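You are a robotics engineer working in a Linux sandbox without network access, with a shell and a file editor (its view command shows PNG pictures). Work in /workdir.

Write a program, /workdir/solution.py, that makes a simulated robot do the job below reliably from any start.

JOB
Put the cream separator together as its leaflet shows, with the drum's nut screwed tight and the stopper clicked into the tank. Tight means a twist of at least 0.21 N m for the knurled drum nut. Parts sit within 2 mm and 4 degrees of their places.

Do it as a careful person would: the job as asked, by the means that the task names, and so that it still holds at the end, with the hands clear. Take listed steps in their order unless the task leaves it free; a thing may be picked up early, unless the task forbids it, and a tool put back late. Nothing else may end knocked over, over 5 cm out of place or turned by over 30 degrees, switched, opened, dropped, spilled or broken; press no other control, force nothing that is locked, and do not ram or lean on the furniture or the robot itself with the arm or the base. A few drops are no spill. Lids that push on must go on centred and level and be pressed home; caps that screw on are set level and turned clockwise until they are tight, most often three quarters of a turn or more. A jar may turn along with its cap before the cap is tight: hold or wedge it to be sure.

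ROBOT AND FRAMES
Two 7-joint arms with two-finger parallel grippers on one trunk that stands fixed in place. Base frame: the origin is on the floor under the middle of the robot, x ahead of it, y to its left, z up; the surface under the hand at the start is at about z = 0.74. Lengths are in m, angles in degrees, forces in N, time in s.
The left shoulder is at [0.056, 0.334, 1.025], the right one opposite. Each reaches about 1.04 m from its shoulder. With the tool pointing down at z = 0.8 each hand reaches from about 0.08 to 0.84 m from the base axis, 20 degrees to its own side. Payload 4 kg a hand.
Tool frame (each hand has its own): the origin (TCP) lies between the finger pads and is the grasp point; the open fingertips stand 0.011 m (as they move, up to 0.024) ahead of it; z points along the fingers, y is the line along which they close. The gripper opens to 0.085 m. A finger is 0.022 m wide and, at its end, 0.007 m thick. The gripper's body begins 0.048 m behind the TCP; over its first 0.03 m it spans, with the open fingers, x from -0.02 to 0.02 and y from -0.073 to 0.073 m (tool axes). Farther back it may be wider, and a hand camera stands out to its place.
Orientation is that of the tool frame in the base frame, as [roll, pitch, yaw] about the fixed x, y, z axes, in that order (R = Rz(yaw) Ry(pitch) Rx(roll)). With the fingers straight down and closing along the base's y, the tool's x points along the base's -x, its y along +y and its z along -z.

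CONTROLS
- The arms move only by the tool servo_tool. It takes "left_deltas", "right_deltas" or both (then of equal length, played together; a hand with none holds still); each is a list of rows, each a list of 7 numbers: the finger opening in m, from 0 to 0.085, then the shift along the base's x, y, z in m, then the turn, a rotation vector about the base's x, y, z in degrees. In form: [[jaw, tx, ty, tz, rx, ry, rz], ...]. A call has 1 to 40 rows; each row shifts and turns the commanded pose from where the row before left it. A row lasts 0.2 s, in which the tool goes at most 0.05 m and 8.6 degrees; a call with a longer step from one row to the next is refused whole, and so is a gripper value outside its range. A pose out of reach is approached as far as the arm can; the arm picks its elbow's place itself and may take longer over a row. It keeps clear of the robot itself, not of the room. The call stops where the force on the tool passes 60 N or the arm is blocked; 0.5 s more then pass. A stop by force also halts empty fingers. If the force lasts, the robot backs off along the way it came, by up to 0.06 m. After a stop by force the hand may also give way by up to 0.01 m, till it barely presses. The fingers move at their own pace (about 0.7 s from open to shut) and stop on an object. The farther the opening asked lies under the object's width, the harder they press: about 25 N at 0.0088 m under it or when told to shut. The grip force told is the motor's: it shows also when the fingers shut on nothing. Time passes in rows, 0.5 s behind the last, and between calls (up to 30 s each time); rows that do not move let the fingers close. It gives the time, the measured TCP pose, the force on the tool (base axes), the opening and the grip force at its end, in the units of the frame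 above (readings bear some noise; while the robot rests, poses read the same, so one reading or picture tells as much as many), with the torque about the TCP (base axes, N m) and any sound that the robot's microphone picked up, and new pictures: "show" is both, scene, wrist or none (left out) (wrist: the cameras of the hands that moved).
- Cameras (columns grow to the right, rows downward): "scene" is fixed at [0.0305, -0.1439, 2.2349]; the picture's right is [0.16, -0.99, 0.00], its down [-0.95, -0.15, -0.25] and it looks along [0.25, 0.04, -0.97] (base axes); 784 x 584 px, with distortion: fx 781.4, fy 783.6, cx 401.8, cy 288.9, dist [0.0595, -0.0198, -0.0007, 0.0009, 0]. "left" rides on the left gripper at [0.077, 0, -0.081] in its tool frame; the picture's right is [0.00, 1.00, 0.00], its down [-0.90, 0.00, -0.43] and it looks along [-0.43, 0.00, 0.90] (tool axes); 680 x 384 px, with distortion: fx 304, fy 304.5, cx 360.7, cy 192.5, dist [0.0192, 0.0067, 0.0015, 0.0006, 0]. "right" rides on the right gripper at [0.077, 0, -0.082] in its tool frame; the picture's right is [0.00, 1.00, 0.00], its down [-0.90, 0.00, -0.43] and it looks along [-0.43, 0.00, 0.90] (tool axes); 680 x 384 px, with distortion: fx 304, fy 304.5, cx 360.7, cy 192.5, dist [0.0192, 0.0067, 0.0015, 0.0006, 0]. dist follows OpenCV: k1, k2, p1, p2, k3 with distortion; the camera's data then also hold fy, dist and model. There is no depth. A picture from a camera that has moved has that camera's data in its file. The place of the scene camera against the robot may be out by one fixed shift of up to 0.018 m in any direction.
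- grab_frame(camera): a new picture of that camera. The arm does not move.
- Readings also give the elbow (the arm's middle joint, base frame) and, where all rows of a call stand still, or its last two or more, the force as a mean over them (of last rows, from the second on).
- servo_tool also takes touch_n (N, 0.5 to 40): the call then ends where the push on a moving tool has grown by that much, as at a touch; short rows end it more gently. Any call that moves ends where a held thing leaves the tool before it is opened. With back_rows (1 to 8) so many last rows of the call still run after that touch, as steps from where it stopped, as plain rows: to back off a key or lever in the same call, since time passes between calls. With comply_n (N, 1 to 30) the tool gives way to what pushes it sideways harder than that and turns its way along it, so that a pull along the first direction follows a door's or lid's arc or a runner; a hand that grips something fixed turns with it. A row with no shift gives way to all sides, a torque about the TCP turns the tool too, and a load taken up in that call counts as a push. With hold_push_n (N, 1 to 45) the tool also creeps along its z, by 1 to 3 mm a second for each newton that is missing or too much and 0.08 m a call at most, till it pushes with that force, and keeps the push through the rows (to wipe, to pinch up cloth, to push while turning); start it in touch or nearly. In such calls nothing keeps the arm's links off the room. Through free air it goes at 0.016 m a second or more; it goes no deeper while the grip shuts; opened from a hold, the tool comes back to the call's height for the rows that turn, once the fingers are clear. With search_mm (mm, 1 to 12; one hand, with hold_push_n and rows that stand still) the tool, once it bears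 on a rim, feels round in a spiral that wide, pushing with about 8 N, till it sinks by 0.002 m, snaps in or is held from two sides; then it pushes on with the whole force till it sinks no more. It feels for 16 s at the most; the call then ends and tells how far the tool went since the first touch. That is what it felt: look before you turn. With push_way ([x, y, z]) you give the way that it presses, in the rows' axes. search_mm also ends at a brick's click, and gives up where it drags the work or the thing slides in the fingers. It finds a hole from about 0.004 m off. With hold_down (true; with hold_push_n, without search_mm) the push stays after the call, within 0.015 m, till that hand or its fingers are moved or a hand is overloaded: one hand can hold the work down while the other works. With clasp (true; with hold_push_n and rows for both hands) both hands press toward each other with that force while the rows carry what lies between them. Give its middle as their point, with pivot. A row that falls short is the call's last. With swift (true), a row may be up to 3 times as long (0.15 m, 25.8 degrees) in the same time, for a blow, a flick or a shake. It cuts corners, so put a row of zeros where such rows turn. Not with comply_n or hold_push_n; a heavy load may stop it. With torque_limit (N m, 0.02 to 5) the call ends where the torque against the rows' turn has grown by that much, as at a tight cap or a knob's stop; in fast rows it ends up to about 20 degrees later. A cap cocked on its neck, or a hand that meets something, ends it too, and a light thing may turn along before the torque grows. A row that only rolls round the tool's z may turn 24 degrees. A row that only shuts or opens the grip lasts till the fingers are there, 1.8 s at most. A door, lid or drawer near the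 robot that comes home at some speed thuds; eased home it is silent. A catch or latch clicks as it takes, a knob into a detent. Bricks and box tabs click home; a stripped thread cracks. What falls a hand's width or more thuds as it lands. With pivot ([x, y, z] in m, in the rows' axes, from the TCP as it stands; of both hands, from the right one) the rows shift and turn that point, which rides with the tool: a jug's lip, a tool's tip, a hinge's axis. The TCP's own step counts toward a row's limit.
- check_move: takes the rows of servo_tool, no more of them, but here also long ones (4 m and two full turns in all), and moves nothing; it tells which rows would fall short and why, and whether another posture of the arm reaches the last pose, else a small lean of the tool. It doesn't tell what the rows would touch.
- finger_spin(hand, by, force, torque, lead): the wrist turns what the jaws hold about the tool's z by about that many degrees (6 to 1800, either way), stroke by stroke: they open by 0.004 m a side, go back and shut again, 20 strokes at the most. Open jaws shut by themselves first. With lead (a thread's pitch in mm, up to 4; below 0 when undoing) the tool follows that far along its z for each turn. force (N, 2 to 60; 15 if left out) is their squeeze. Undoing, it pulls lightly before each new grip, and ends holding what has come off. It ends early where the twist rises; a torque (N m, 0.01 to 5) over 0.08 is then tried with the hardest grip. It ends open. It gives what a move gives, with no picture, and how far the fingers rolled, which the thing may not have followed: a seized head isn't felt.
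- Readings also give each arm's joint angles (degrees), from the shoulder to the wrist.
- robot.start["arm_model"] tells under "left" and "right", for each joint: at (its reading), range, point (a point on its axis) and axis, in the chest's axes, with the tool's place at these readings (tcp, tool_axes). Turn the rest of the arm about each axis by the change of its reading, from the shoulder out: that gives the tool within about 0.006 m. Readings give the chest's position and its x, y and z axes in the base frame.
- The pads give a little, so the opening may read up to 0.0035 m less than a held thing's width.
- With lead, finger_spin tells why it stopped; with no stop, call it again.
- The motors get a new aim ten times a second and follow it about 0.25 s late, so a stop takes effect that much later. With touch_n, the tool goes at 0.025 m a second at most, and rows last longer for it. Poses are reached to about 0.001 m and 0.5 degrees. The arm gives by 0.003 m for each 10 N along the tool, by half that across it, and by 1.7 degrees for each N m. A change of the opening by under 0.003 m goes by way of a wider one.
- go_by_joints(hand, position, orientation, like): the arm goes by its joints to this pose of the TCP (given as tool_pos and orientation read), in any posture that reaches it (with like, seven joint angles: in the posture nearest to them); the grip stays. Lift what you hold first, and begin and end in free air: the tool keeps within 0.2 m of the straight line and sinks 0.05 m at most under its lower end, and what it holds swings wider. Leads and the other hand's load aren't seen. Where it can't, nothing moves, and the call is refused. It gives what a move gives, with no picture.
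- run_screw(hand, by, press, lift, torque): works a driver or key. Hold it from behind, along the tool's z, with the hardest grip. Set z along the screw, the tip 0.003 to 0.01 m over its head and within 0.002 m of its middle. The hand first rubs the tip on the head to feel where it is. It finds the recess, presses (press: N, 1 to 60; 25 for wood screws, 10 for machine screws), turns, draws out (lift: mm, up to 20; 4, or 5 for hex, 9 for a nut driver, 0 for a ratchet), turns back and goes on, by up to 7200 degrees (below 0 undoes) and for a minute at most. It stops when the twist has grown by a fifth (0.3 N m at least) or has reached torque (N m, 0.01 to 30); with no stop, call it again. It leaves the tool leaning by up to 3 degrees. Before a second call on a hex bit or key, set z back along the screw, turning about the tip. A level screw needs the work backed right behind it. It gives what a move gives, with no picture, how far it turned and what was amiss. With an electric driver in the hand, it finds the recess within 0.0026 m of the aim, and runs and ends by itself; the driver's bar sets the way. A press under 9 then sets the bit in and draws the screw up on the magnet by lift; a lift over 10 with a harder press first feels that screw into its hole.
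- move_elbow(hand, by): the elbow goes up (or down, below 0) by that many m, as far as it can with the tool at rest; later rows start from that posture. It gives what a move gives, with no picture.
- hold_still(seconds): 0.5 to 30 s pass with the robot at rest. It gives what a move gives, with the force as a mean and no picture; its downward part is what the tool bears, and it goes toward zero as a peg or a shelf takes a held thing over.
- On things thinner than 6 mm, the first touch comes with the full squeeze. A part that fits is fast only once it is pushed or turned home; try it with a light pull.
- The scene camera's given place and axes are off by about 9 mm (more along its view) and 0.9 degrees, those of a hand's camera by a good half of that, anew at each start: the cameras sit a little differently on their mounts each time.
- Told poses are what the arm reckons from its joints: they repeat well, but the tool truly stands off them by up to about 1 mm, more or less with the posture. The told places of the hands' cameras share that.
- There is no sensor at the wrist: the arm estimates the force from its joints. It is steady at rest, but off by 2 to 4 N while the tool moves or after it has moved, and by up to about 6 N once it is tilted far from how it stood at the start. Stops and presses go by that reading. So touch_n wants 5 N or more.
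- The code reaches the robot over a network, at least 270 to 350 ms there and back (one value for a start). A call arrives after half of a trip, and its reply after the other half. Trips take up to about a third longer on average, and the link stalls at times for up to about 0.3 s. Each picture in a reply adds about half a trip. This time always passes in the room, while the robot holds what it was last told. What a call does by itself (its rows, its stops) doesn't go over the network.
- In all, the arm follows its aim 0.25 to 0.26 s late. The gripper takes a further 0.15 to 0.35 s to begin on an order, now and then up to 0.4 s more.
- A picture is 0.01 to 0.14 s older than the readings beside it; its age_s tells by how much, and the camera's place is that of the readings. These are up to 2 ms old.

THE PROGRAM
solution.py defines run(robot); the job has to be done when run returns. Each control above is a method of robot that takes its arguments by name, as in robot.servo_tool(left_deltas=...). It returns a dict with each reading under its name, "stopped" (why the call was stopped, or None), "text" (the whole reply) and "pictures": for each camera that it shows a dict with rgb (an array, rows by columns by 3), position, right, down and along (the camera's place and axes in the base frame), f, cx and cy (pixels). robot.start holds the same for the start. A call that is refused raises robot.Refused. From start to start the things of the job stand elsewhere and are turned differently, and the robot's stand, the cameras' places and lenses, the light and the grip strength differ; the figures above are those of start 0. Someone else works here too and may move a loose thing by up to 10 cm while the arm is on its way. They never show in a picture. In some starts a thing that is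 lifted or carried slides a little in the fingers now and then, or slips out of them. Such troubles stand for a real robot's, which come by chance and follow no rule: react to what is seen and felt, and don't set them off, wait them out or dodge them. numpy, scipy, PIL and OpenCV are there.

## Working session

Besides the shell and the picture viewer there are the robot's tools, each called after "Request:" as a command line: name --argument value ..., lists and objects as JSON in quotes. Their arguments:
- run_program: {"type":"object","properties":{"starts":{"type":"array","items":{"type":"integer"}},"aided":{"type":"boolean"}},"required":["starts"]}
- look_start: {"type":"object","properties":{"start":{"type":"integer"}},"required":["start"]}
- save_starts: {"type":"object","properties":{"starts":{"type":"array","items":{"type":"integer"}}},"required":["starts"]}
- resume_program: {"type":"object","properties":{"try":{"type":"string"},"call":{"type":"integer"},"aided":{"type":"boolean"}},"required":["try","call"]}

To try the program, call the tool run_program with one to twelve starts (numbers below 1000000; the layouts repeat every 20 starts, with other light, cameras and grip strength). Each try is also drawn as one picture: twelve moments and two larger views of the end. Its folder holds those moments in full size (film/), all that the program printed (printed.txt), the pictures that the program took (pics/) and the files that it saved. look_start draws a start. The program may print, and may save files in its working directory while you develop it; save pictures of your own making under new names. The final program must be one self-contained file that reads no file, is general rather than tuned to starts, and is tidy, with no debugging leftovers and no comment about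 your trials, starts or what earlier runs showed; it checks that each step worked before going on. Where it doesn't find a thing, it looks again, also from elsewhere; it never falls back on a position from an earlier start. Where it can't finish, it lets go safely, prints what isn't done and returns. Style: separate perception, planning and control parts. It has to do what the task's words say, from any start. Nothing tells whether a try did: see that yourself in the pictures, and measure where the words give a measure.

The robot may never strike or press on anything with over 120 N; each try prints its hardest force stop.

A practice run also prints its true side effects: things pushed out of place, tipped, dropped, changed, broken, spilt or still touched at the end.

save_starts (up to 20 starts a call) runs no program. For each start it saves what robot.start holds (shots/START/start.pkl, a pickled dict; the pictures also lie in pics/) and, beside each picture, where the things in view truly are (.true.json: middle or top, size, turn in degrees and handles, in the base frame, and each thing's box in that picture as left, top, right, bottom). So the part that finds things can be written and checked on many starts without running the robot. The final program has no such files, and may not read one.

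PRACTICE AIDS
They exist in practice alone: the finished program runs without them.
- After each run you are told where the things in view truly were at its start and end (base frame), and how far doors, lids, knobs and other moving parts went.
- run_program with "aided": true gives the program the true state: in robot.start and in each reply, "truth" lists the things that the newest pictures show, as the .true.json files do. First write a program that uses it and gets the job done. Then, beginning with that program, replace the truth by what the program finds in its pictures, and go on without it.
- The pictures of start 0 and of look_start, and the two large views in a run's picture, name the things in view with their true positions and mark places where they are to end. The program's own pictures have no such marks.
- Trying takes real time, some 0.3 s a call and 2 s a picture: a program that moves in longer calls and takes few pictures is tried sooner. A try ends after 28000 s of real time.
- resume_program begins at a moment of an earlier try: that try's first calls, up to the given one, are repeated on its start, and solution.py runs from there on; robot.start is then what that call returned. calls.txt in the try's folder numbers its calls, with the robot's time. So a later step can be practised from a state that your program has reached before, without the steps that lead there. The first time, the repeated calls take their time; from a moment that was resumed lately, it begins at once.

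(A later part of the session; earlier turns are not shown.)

```bash
cd /workdir; ls; wc -l src/*.py; cat dev/build.sh; cat dev/harness.py
```

```text
__pycache__
dev
pics
runs
shots
solution.py
src
start0
v
   65 src/00_head.py
   94 src/10_parts.py
  119 src/20_view.py
  135 src/30_fit.py
   76 src/40_find.py
  126 src/42_scan.py
   46 src/44_track.py
  107 src/50_kin.py
   92 src/55_world.py
  263 src/60_plan.py
   34 src/65_views.py
   98 src/70_arm.py
  341 src/80_job.py
 1596 total
#!/bin/bash
# usage: dev/build.sh [RESUME_STATE|-] [STOP] [extra.py]
cd /workdir; cat src/*.py dev/harness.py > solution.py
R=${1:--}; if [ "$R" = "-" ]; then echo "RESUME = None" >> solution.py; else echo "RESUME = '/workdir/$R'" >> solution.py; fi
echo "STOP = ${2:-99}" >> solution.py
[ -n "$3" ] && cat $3 >> solution.py
python -m py_compile solution.py && echo built


# ---- dev harness ----
import pickle, time, sys, traceback, zlib, io
np.set_printoptions(precision=1, suppress=True, linewidth=200)
_LOG = open('log.txt', 'w')
_S = dict(calls=0, t=0.0, n=0, job=None, truth=[])
_TN = {'drum base': BASE, 'red sealing ring': RING, 'cone disc': DISC, 'white parting disc': PARTING, 'drum hood': HOOD, 'blue skim milk spout': BLUE, 'yellow cream spout': YELLOW, 'white float chamber': CHAMBER, 'red float': FLOAT, 'milk tank': TANK, 'knurled drum nut': NUT, 'tank stopper': STOPPER}
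_SH = {s.name: s for s in (HOUSING, *_TN.values())}
def log(*a):
    _LOG.write(f"{_S['calls']:3d} {_S['t']:5.0f} " + ' '.join(str(x) for x in a) + '\n'); _LOG.flush()
_print = print
def print(*a):
    log('PRINT', *a); _print(*a)
def _truth(b):
    o = []
    for t in _S['truth']:
        if _TN.get(t['name']) is b.shape:
            c = np.array(t['centre'], float)
            if b.shape in (BLUE, YELLOW): c -= 0.0355 * heading(float(t['yaw']))
            e = b.world(UP * b.shape.height / 2) - c
            o.append((np.linalg.norm(e), f"err{e*1000} ttilt{t['tilt']}" + (f" yerr{wrap(b.yaw-t['yaw']):.1f}" if b.shape.lines.size else '')))
    return min(o)[1] if o else ''
def _b(b): return 'None' if b is None else f"{b.shape.name} {b.p*1000} tilt{b.tilt:.1f} yaw{b.yaw:.1f} m{b.match:.2f} {_truth(b)}"
class _Robot:
    def __init__(s, r): s._r = r; s.start = r.start; s.Refused = r.Refused
    def __getattr__(s, k):
        f = getattr(s._r, k)
        def g(**kw):
            d = f(**kw); _S['calls'] += 1; _S['t'] = d.get('t', _S['t'])
            if d.get('truth'): _S['truth'] = d['truth']
            side = kw.get('hand') or ('left' if 'left_deltas' in kw else 'right')
            extra = [l for l in d['text'].split('\n') if not l.startswith(('t:', 'left', 'right', 'chest', 'stopped'))]
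            if d['stopped'] or extra or k != 'servo_tool' or 'hold_push_n' in kw:
                log('   ', k, side, {a: b for a, b in kw.items() if a in ('touch_n', 'hold_push_n', 'search_mm', 'by')}, np.array(d[side + '_tool_pos']) * 1000, 'w%.1f' % (d[side + '_gripper_width'] * 1000), (d['stopped'] or '')[:110], *[e[:160] for e in extra])
            return d
        return g
class _P(pickle.Pickler):
    def persistent_id(s, o):
        if isinstance(o, Shape): return o.name
        if isinstance(o, _Robot): return 'robot'
    def reducer_override(s, o):
        if isinstance(o, type) and o.__name__ in globals() and globals()[o.__name__] is o and o.__module__ == Job.__module__: return (eval, (f"__import__('builtins')._G['{o.__name__}']",))
        return NotImplemented
class _U(pickle.Unpickler):
    def persistent_load(s, k): return _S['robot'] if k == 'robot' else _SH[k]
import builtins; builtins._G = globals()
def _dump(o, name):
    f = io.BytesIO(); _P(f).dump(o); open(name, 'wb').write(zlib.compress(f.getvalue(), 1))
def _load(name): return _U(io.BytesIO(zlib.decompress(open(name, 'rb').read()))).load()
_view = Arm.view
def _v(s):
    v = _view(s); _S['n'] += 1; v.n = _S['n']; j = _S['job']
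    _dump(dict(pic=s.reply['pictures'][s.side], p=s.pose.p, R=s.pose.R, w=s.width, mount=s.camera.mount, hue=s.camera.table_hue, side=s.side, truth=s.reply.get('truth'), held=s.held, axis=s.axis,
               part=j.part, stack=j.world and j.world.stack, loose=j.world and j.world.loose), 'view%03d.z' % v.n)
    return v
Arm.view = _v
def _wrap(name, fmt):
    f = globals()[name]
    def g(*a, **k):
        r = f(*a, **k); log(name, fmt(r, *a)); return r
    globals()[name] = g
_ns = lambda vs: 'v' + ','.join(str(v.n) for v in vs)
_wrap('refind', lambda r, b, vs, o: f"{_ns(vs)} {_b(r)} d{(r.p-b.p)*1000 if r else ''}")
def _fh(r, e, v, pads):
    j = _S['job']; h = in_hand(r, Pose(v.tool_p, v.tool_R)); h0 = in_hand(e, Pose(v.tool_p, v.tool_R))
    ref = j.world.stack[-1] if r.shape in (YELLOW, CHAMBER, FLOAT, TANK, STOPPER) else j.world.stack[0]
    g = fit(replace(ref, p=at_height(j.arm.axis, ref.p[2])), [v], (.002, .002, .001, 0, 0, 0), [r] + [x for x in j.world.stack if x is not ref], lines=False)
    return f"v{v.n} {_b(r)} dhand{(h.p-h0.p)*1000} w{j.arm.width*1000:.1f} ref{(g.p-at_height(j.arm.axis, ref.p[2]))*1000}m{g.match:.2f}"
_wrap('find_held', _fh)
_wrap('find_set_down', lambda r, t, vs, o: f"{_ns(vs)} {_b(r)} d{(r.p-t.p)*1000} {'ok' if in_place(r, t) else 'BAD'}")
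_wrap('calibrate', lambda r, vs, h: f"{_b(r)} mount{vs[0].camera.mount[:3]*1000}{np.degrees(vs[0].camera.mount[3:])}")
_wrap('aim_lugs', lambda r, *a: _b(r))
_wrap('find', lambda r, sh, vs, *a: f"{sh.name} {len(vs)}v " + ' '.join(f"{b.p*1000}m{b.match:.2f}" + (f't{b.tilt:.0f}' if b.tilt > 1 else '') for b in r))
def _pl(p, b):
    if not p: return 'None'
    g = carrier(p.held, b)
    return f"{b.shape.name} {p.arm.side} cost{p.cost:.1f} lean{np.degrees(np.arcsin(-g.R[2,0])):.0f} yaw{split_turn(g.R)[0]:.0f}>{split_turn(carrier(p.held,p.target).R)[0]:.0f} to{p.target.p*1000}"
_wrap('choose', lambda r, arms, w, b, *a: _pl(r, b))
_lower = Job.lower
def _l(s, target, step, feel_about):
    e0 = s.arm.load.p - target.p; r = _lower(s, target, step, feel_about)
    log('lower', r, 'from', e0 * 1000, 'to', (s.arm.load.p - target.p) * 1000, 'q3 %.0f' % s.arm.q[2]); return r
Job.lower = _l
_do = Job.do_step
def _d(s, step):
    i = STEPS.index(step)
    if i < len(s.world.stack) - 1: return
    for a in s.arms: a.reply = {k: v for k, v in a.reply.items() if k != 'pictures'}
    _dump((s, _S['calls'], _S['n']), 'state%02d.z' % i); log('=== STEP', i, step.shape.name, 'cpu%.0f' % time.process_time())
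    if i >= STOP: raise Unfinished('dev stop')
    _do(s, step)
Job.do_step = _d
_init, _survey = Job.__init__, Job.survey
def _i(s, robot):
    if RESUME:
        j, _S['calls'], _S['n'] = _load(RESUME); s.__dict__.update(j.__dict__)
    else: _init(s, robot)
    _S['job'] = s
Job.__init__ = _i
Job.survey = lambda s: None if RESUME else _survey(s)
_run = run
def run(robot):
    _S['robot'] = _Robot(robot)
    try: _run(_S['robot'])
    except Exception: log(traceback.format_exc()); _print(traceback.format_exc()[-600:])
    log('END cpu%.0f' % time.process_time())
```

```bash
cd /workdir; cat src/00_head.py src/10_parts.py src/20_view.py src/30_fit.py
```

```text
"""Puts the cream separator together in the order of its leaflet.

Perception matches turned-part models to the edges and colours in the hand cameras' pictures,
planning picks arm, grasp and path from the arm model and the things found, and control
carries the steps out and checks each of them.
"""
from contextlib import suppress
from dataclasses import dataclass, field, replace
from functools import cache
from itertools import islice, product

import cv2
import numpy as np
from scipy.spatial.transform import Rotation

MM = 0.001
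TABLE = 0.74
UP = np.array([0.0, 0.0, 1.0])
DOWN = np.diag([-1.0, 1.0, -1.0])
SIDES = ("left", "right")


def turn(axis, degrees):
    return Rotation.from_euler(axis, degrees, degrees=True).as_matrix()


def rotvec_matrix(v):
    """Rotation matrices (..., 3, 3) of rotation vectors (..., 3) in radians."""
    v = np.asarray(v, float)
    return Rotation.from_rotvec(v.reshape(-1, 3)).as_matrix().reshape(v.shape[:-1] + (3, 3))


def heading(degrees):
    a = np.radians(degrees)
    return np.stack([np.cos(a), np.sin(a), np.zeros_like(a)], -1)


def azimuth(v):
    return np.degrees(np.arctan2(v[..., 1], v[..., 0]))


def wrap(degrees):
    return (degrees + 180) % 360 - 180


def unit(v):
    return v / (np.linalg.norm(v, axis=-1, keepdims=True) + 1e-12)


def level_distance(a, b):
    return np.linalg.norm((a - b)[..., :2], axis=-1)


def at_height(p, z):
    return np.array([p[0], p[1], z])


def box_corners(low, high):
    return np.array(list(product(*zip(low, high))), float)


def grid(half_width, step, heights=(0.0,)):
    ticks = np.arange(-round(half_width / step), round(half_width / step) + 1) * step
    return np.stack(np.meshgrid(ticks, ticks, heights, indexing="ij"), -1).reshape(-1, 3)


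# ----------------------------------------------------------------------------------------------
# The parts
# ----------------------------------------------------------------------------------------------

class Shape:
    """A turned part, given by its section in mm: (radius, height) corners, clockwise from the top.

    `shown` corners lead the list and make visible edges; the `hidden` ones close the section.
    `lines` are straight edges, and `blocks` boxes, of what stands out from the turned body.
    """

    def __init__(self, name, paint, shown, hidden=(), lines=(), blocks=()):
        self.name, self.paint = name, paint
        self.section = np.array([*shown, *hidden], float) * MM
        self.circles = self.section[:len(shown)]
        self.lines = np.reshape(lines, (-1, 2, 3)) * MM
        self.blocks = np.reshape(blocks, (-1, 2, 3)) * MM
        self.radius, self.height = self.section.max(0)
        self.sides = np.roll(self.section, -1, 0) - self.section
        self.normals = unit(self.sides[:, ::-1] * [-1, 1])
        self.skin = self.spread(40)

    def spread(self, count):
        """Points spread evenly over what faces up; the sides mirror the table's colour."""
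        fine = (self.section[:, None] + np.linspace(0.01, 0.99, 50)[:, None] * self.sides[:, None]).reshape(-1, 2)
        area = np.cumsum(fine[:, 0] * np.repeat(self.sides[:, 0] * (self.normals[:, 1] > 0.4), 50))
        radius, z = fine[np.searchsorted(area, (np.arange(count) + 0.5) / count * area[-1])].T
        return radius[:, None] * heading(137.5 * np.arange(count)) + z[:, None] * UP


def channel(half_width):
    """Edges and box of a spout's open channel, which points along the part's x."""
    lines = [[(64, s * y, 23), (132, s * y, 18)] for s in (-1, 1) for y in (half_width, half_width - 3)]
    return dict(lines=lines, blocks=[[(60, -half_width, 4), (133, half_width, 23)]])


HOUSING = Shape("housing", "blue", [(58, 75), (58, 95), (62, 95)], [(62, 70), (78, 6), (78, 0), (0, 0), (0, 75)],
                lines=[[(s * a[0], a[1], 5), (s * b[0], b[1], 5)] for s in (-1, 1)
                       for a, b in [((80, -11.8), (100, -11.8)), ((80, 11.8), (100, 11.8)), ((100, -10), (100, 10))]],
                blocks=[[(76, -11.8, 0), (100, 11.8, 8)], [(-100, -11.8, 0), (-76, 11.8, 8)]])
BASE = Shape("drum base", "grey", [(6.25, 88), (8, 85.5), (8, 32), (13.5, 27.3), (23, 18.7), (28.8, 18.3),
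                                   (30.4, 13.5), (37.2, 13.5), (37, 0)], [(0, 0), (0, 88)])
RING = Shape("sealing ring", "red", [(30.8, 1.2), (30.9, 4.2), (36.1, 3.4), (36.2, 1.2)], [(33.5, 0)])
DISC = Shape("cone disc", "grey", [(8.75, 14), (15, 14), (29.1, 1.1)], [(27, 0), (14, 12), (8.75, 12)])
PARTING = Shape("parting disc", "grey", [(8.4, 32.5), (11.8, 32.5), (11.6, 14.4), (15, 14.3), (29.1, 1.5)],
                [(27, 0), (14, 12), (8.4, 12)])
HOOD = Shape("drum hood", "grey", [(8.4, 56.5), (17.3, 56.5), (17.6, 41.3), (36.6, 24.3), (36.5, 0)],
             [(34, 0), (34, 23), (15, 40), (15, 53), (8.4, 53)])
NUT = Shape("drum nut", "yellow", [(8.4, 0), (8.2, 13), (14.7, 12.8), (14.7, 0.8)])
BLUE = Shape("blue spout", "blue", [(39.6, 8), (39.5, 24), (42.8, 24), (42.5, 11), (58, 11.5), (57.8, 42), (62.1, 42),
                                    (62.1, 8)], [(57, 8), (57, 0), (54, 0), (54, 8)], **channel(16))
YELLOW = Shape("yellow spout", "yellow", [(28.6, 8), (28.5, 24), (31.8, 24), (31.5, 11), (58, 11.5), (57.8, 45),
                                          (62.1, 45), (62.1, 8)], [(57, 8), (57, 0), (54, 0), (54, 8)], **channel(11))
CHAMBER = Shape("float chamber", "grey", [(24, 11), (23.8, 21.6), (27.2, 21.7), (27, 11), (58, 11.5), (57.8, 43),
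                                          (62.2, 43), (62.2, 8)], [(57, 8), (57, 0), (0, 0), (0, 11)])
FLOAT = Shape("float", "red", [(7, 27.2), (7, 13.5), (22, 12.3), (22, 2.5)], [(20, 0), (0, 0), (0, 27.2)])
TANK = Shape("milk tank", "grey", [(5.6, 22), (5.6, 11), (57.8, 11), (86.8, 45.5), (86.8, 100), (90.2, 100), (90.2, 44)],
             [(60, 8), (57, 8), (57, 0), (0, 0), (0, 22)])
STOPPER = Shape("stopper", "black", [(10, 115.5), (9.7, 99), (4.8, 96), (4.8, 21), (16, 13.8), (15.8, 1.2)],
                [(14, 0), (0, 0), (0, 115.5)])


@dataclass(eq=False)
class Body:
    """A shape at a pose: `p` is the middle of its foot and `R` its axes."""
    shape: Shape
    p: np.ndarray
    R: np.ndarray = field(default_factory=lambda: np.eye(3))
    match: float = 0.0

    @property
    def tilt(self):
        return np.degrees(np.arccos(min(1.0, self.R[2, 2])))

    @property
    def yaw(self):
        return azimuth(self.R[:, 0])

    def world(self, points):
        return points @ self.R.T + self.p

    def local(self, points):
        return (points - self.p) @ self.R

    def moved(self, step):
        """The body shifted by step[:3] and turned about its foot by the rotation vector step[3:]."""
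        return replace(self, p=self.p + step[:3], R=rotvec_matrix(step[3:]) @ self.R)


def finger_tip(jaw):
    """How far the fingertips stand ahead of the TCP at this opening."""
    return np.sqrt(0.0571 ** 2 - (jaw / 2 - 0.005) ** 2) - 0.0325


# ----------------------------------------------------------------------------------------------
# Perception: pictures
# ----------------------------------------------------------------------------------------------

CAMERA_PLACE = np.array([0.077, 0.0, -0.0812])
EDGE_WAYS = 8


@dataclass
class Camera:
    """What is learnt about a hand camera: its mount's error (shift, turn) and the hue it gives the table."""
    mount: np.ndarray = field(default_factory=lambda: np.zeros(6))
    table_hue: np.ndarray = field(default_factory=lambda: np.array([0.19, -0.235]))


def finger_hulls(jaw):
    """Convex pieces, in the tool frame, that cover the fingers at this opening."""
    half, tip = jaw / 2, finger_tip(jaw)
    pad = box_corners((-0.011, half, tip - 0.038), (0.011, half + 0.008, tip))
    heel = box_corners((-0.014, half + 0.002, tip - 0.052), (0.014, half + 0.017, tip - 0.036))
    knuckle = box_corners((-0.014, half + 0.012, tip - 0.062), (0.014, half + 0.032, tip - 0.046))
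    root = box_corners((-0.02, 0.004, -0.082), (0.02, 0.062, -0.07))
    link = box_corners((-0.02, half + 0.001, tip - 0.052), (0.02, half + 0.014, tip - 0.04))
    pieces = [np.vstack([pad, heel]), np.vstack([heel, knuckle]), np.vstack([link, knuckle, root])]
    return [piece * [1, side, 1] for piece in pieces for side in (-1, 1)]


class View:
    """An undistorted hand camera picture with its pose, edges and colours."""

    def __init__(self, picture, camera, tool_p, tool_R, jaw):
        self.camera, self.tool_p, self.tool_R, self.jaw = camera, tool_p, tool_R, jaw
        self.axes = Rotation.from_matrix(np.array([picture[k] for k in ("right", "down", "along")]).T).as_matrix()
        self.focal = np.array([picture["f"], picture.get("fy", picture["f"])])
        self.centre = np.array([picture["cx"], picture["cy"]])
        K = np.array([[self.focal[0], 0, self.centre[0]], [0, self.focal[1], self.centre[1]], [0, 0, 1]])
        self.size = np.array(picture["rgb"].shape[1::-1])
        maps = cv2.initUndistortRectifyMap(K, np.array(picture.get("dist", np.zeros(5))), None, K,
                                           tuple(self.size), cv2.CV_32FC1)
        self.rgb = cv2.remap(picture["rgb"], *maps, cv2.INTER_CUBIC, borderMode=cv2.BORDER_REPLICATE)
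        self.framed = cv2.remap(np.ones(self.size[::-1], np.uint8), *maps, cv2.INTER_NEAREST)
        self.smooth = cv2.GaussianBlur(np.log(self.rgb + np.float32(25)), (0, 0), 0.7)
        self.hue = self.smooth[..., ::2] - self.smooth[..., 1:2]
        self.edges = self.edge_maps()
        self.update()

    def update(self):
        """Takes over what is known of the camera by now."""
        self.R, self.eye = self.pose(self.camera.mount)
        free = self.framed.copy()
        for hull in finger_hulls(self.jaw):
            pixels = self.project(hull @ self.tool_R.T + self.tool_p)
            cv2.fillConvexPoly(free, cv2.convexHull(pixels.astype(np.int32)), 0)
        self.free = cv2.erode(free, np.ones((9, 9)), borderValue=0).astype(bool)
        self.paint = self.paints()

    def pose(self, mount):
        return self.axes @ rotvec_matrix(mount[3:]), self.tool_p + self.tool_R @ (CAMERA_PLACE + mount[:3])

    def project(self, points, mount=None):
        R, eye = (self.R, self.eye) if mount is None else self.pose(mount)
        seen = (points - eye) @ R
        return seen[..., :2] / np.maximum(seen[..., 2:], 0.005) * self.focal + self.centre

    def spots(self, points, shifts=None):
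        """Flat indices of the points' pixels, a row for each shift; what is out of the picture lands on its border."""
        seen = np.float32((points - self.eye) @ self.R)
        x, y, z = seen.T if shifts is None else np.float32(shifts @ self.R).T[:, :, None] + seen.T[:, None]
        z = np.maximum(z, 0.005)
        column, row = (np.clip(a / z * float(f) + float(c + 0.5), 0, int(n - 1)).astype(np.int32)
                       for a, f, c, n in zip((x, y), self.focal, self.centre, self.size))
        return row * int(self.size[0]) + column

    def sees(self, points):
        return self.free.take(self.spots(points))

    def across(self, points, tangents):
        """Pixels of edge points, and the edges' normals in the picture."""
        pixels = self.project(points)
        along = unit(self.project(points + 1e-4 * tangents) - pixels)
        return pixels, along[:, ::-1] * [1, -1]

    def edge_maps(self):
        """For each direction, how clearly (0 to 255) an edge with that normal passes each pixel."""
        gx, gy = (cv2.Sobel(self.smooth, -1, *d, scale=1 / 8) for d in ((1, 0), (0, 1)))
        xx, xy, yy = (cv2.transform(a * b, np.ones((1, 3))) for a, b in ((gx, gx), (gx, gy), (gy, gy)))
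        maps = []
        for a in np.arange(EDGE_WAYS) * np.pi / EDGE_WAYS:
            aligned = ((xx - yy) * float(np.cos(2 * a)) + 2 * xy * float(np.sin(2 * a))) / (xx + yy + 1e-9)
            strength = np.sqrt(xx + yy) * np.maximum(aligned, 0) ** 2
            maps.append((255 * strength / (strength + 0.04)).astype(np.uint8))
        return np.array(maps)

    def find_edges(self, pixels, normals, reach):
        """The offset along each normal to the likeliest edge within reach, and that edge's weight."""
        steps = np.arange(-reach - 1.5, reach + 1.51, 0.5)
        line = (pixels[:, None] + steps[:, None] * normals[:, None]).astype(np.float32)
        tangent = (normals[:, None, ::-1] * [1, -1]).astype(np.float32)
        profile = sum(cv2.remap(self.smooth, line + s * tangent, None, cv2.INTER_LINEAR) for s in (-1, 0, 1)) / 3
        slope = np.linalg.norm(profile[:, 2:] - profile[:, :-2], axis=2)
        before, here, after = slope[:, :-2], slope[:, 1:-1], slope[:, 2:]
        offsets = steps[2:-2] + 0.25 * (before - after) / np.minimum(before - 2 * here + after, -1e-6)
        clear = np.where((here >= before) & (here > after), here ** 2 / (here ** 2 + 0.03 ** 2), 0)
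        best = np.argmax(clear * here ** 0.3 * np.exp(-(steps[2:-2] / reach) ** 2), 1)
        rows = np.arange(len(pixels))
        return np.clip(offsets[rows, best], -reach - 1, reach + 1), clear[rows, best]

    def paints(self):
        """Masks of the pixels that show each paint; hues count from the table's."""
        red, blue = np.moveaxis(self.hue - self.camera.table_hue, -1, 0)
        light = self.smooth.mean(-1)
        neutral = (red > -0.3) & (red < -0.085) & (blue > 0.12)
        masks = {"blue": (red < -0.26) & (blue > 0.28), "red": red > 0.17, "yellow": blue < -0.13, "grey": neutral,
                 "black": neutral & (light < np.median(light[self.free]) - 0.25), "wood": np.hypot(red, blue) < 0.1}
        return {name: mask & self.free for name, mask in masks.items()}

    def shows(self, paint, points):
        return self.paint[paint].take(self.spots(points))

# ----------------------------------------------------------------------------------------------
# Perception: matching models to pictures
# ----------------------------------------------------------------------------------------------

def hides(body, points, eye):
    """Which of the points the body's turned surface hides from the eye."""
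    shape = body.shape
    start = body.local(points)
    ray = unit(body.local(eye) - start)
    (nr, nz), level = shape.normals.T, (shape.normals * shape.section).sum(1)
    rest, climb = level - nz * start[:, 2:], nz * ray[:, 2:]
    a = nr ** 2 * (ray[:, :2] ** 2).sum(1)[:, None] - climb ** 2
    b = nr ** 2 * (ray[:, :2] * start[:, :2]).sum(1)[:, None] + rest * climb
    c = nr ** 2 * (start[:, :2] ** 2).sum(1)[:, None] - rest ** 2
    root = np.sqrt(np.maximum(b * b - a * c, 0))
    t = (-b + np.array([root, -root])) / np.where(np.abs(a) < 1e-12, 1e-12, a)
    hit = start[:, None] + t[..., None] * ray[:, None]
    offset = np.stack([np.hypot(hit[..., 0], hit[..., 1]), hit[..., 2]], -1) - shape.section
    share = (offset * shape.sides).sum(-1) / (shape.sides ** 2).sum(-1)
    on_side = (np.abs((offset * shape.normals).sum(-1)) < 1e-6) & (share >= 0) & (share <= 1)
    return (on_side & (t > 0.5 * MM) & (t < np.linalg.norm(points - eye, axis=1)[:, None])).any((0, 2))


def uncovered(points, view, bodies):
    """Which of the points none of the bodies hides."""
    middles = np.array([body.p + body.R[:, 2] * body.shape.height / 2 for body in bodies]) - view.eye
    sizes = np.array([body.shape.radius ** 2 + body.shape.height ** 2 / 4 for body in bodies])
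    crossed = (middles ** 2).sum(1) - (unit(points - view.eye) @ middles.T) ** 2 < sizes
    seen = np.ones(len(points), bool)
    for i in np.flatnonzero(crossed.any(0)):
        near = seen & crossed[:, i]
        seen[near] = ~hides(bodies[i], points[near], view.eye)
    return seen


def along(start, end, spacing):
    count = int(np.linalg.norm(end - start) / spacing) + 1
    return start + (np.arange(count)[:, None] + 0.5) / count * (end - start), np.tile(unit(end - start), (count, 1))


def outline(body, view, others=(), lines=True):
    """Points and tangents, in the body's frame, of its edges and silhouette that the view shows."""
    shape, eye = body.shape, body.local(view.eye)
    spacing = max(2 * MM, shape.radius / 9)
    runs = [along(*line, spacing / 2) for line in shape.lines] if lines else []
    for radius, z in shape.circles:
        angles = np.linspace(0, 360, max(12, int(2 * np.pi * radius / spacing)), endpoint=False)
        runs.append((radius * heading(angles) + z * UP, heading(angles + 90)))
    for a, b, (nr, nz) in zip(shape.circles, shape.circles[1:], shape.normals):
        facing = (nr * a[0] + nz * (a[1] - eye[2])) / (max(nr, 1e-6) * np.hypot(*eye[:2]) + 1e-12)
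        if abs(facing) < 1 and abs(a[1] - b[1]) > 3 * MM:
            for way in heading(azimuth(eye) + np.degrees(np.arccos(facing)) * np.array([-1, 1])):
                runs.append(along(a[0] * way + a[1] * UP, b[0] * way + b[1] * UP, spacing))
    points, tangents = (np.vstack(column) for column in zip(*runs))
    seen = uncovered(body.world(points), view, [body, *others])
    return points[seen], tangents[seen]


def edge_scores(body, views, shifts, others=()):
    """For each shift of the body, how well (0 to 1) its outline lies on edges in the views."""
    total, count = np.zeros(len(shifts)), np.full(len(shifts), 10.0)
    for view in views:
        points, tangents = outline(body, view, others, lines=False)
        points = body.world(points)
        normals = view.across(points, tangents @ body.R.T)[1]
        ways = np.round(azimuth(normals) / 180 * EDGE_WAYS).astype(int) % EDGE_WAYS
        spots = view.spots(points, shifts)
        free = view.free.take(spots)
        total += (view.edges.take(spots + ways * view.free.size) * free).sum(1) / 255
        count += free.sum(1)
    return total / count


def best_shift(body, views, shifts, others=()):
    scores = edge_scores(body, views, shifts, others)
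    return replace(body, p=body.p + shifts[scores.argmax()], match=scores.max())


@dataclass
class Sighting:
    """Outline points of a body (in its frame) paired with the edges that a view shows next to them."""
    view: View
    points: np.ndarray
    pixels: np.ndarray
    normals: np.ndarray
    weights: np.ndarray

    def errors(self, body, mount=None):
        return ((self.view.project(body.world(self.points), mount) - self.pixels) * self.normals).sum(1)


def sight(body, views, reach, others=(), lines=True):
    found = []
    for view in views:
        points, tangents = outline(body, view, others, lines)
        seen = view.sees(body.world(points))
        points, tangents = points[seen], tangents[seen]
        if len(points) >= 8:
            pixels, normals = view.across(body.world(points), tangents @ body.R.T)
            offsets, weights = view.find_edges(pixels, normals, reach)
            found.append(Sighting(view, points, pixels + offsets[:, None] * normals, normals, weights))
    return found


def robust_step(errors, weights, pull, spread, scale):
    """The parameter step that best zeroes errors(step), outliers aside, held to `pull` by `spread`."""
    start = errors(np.zeros(len(spread)))
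    J = np.array([(errors(step) - start) / 1e-6 for step in 1e-6 * np.eye(len(spread))]).T
    prior, step = 4.0 / spread ** 2, np.zeros(len(spread))
    for _ in range(5):
        w = weights / (1 + ((start + J @ step) / scale) ** 2) ** 2
        step = np.linalg.solve((J.T * w) @ J + np.diag(prior), prior * pull - (J.T * w) @ start)
    return step


def fit(body, views, spread, others=(), reaches=(4, 3, 2, 2), lines=True):
    """Moves the body onto the views' edges; `spread` tells how far (m, m, m, degrees...) it may be off."""
    spread = np.maximum(np.r_[spread[:3], np.radians(spread[3:])], 1e-6)
    gone = np.zeros(6)
    for reach in reaches:
        sightings = sight(body, views, reach, others, lines)
        if not sightings:
            return replace(body, match=0.0)
        weights = np.concatenate([s.weights for s in sightings])

        def errors(step):
            moved = body.moved(step)
            return np.concatenate([s.errors(moved) for s in sightings])

        step = robust_step(errors, weights, -gone, spread, reach / 2)
        match = (weights * np.exp(-0.5 * errors(step) ** 2)).sum() / (len(weights) + 10)
        body, gone = replace(body.moved(step), match=match), gone + step
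    return body
```

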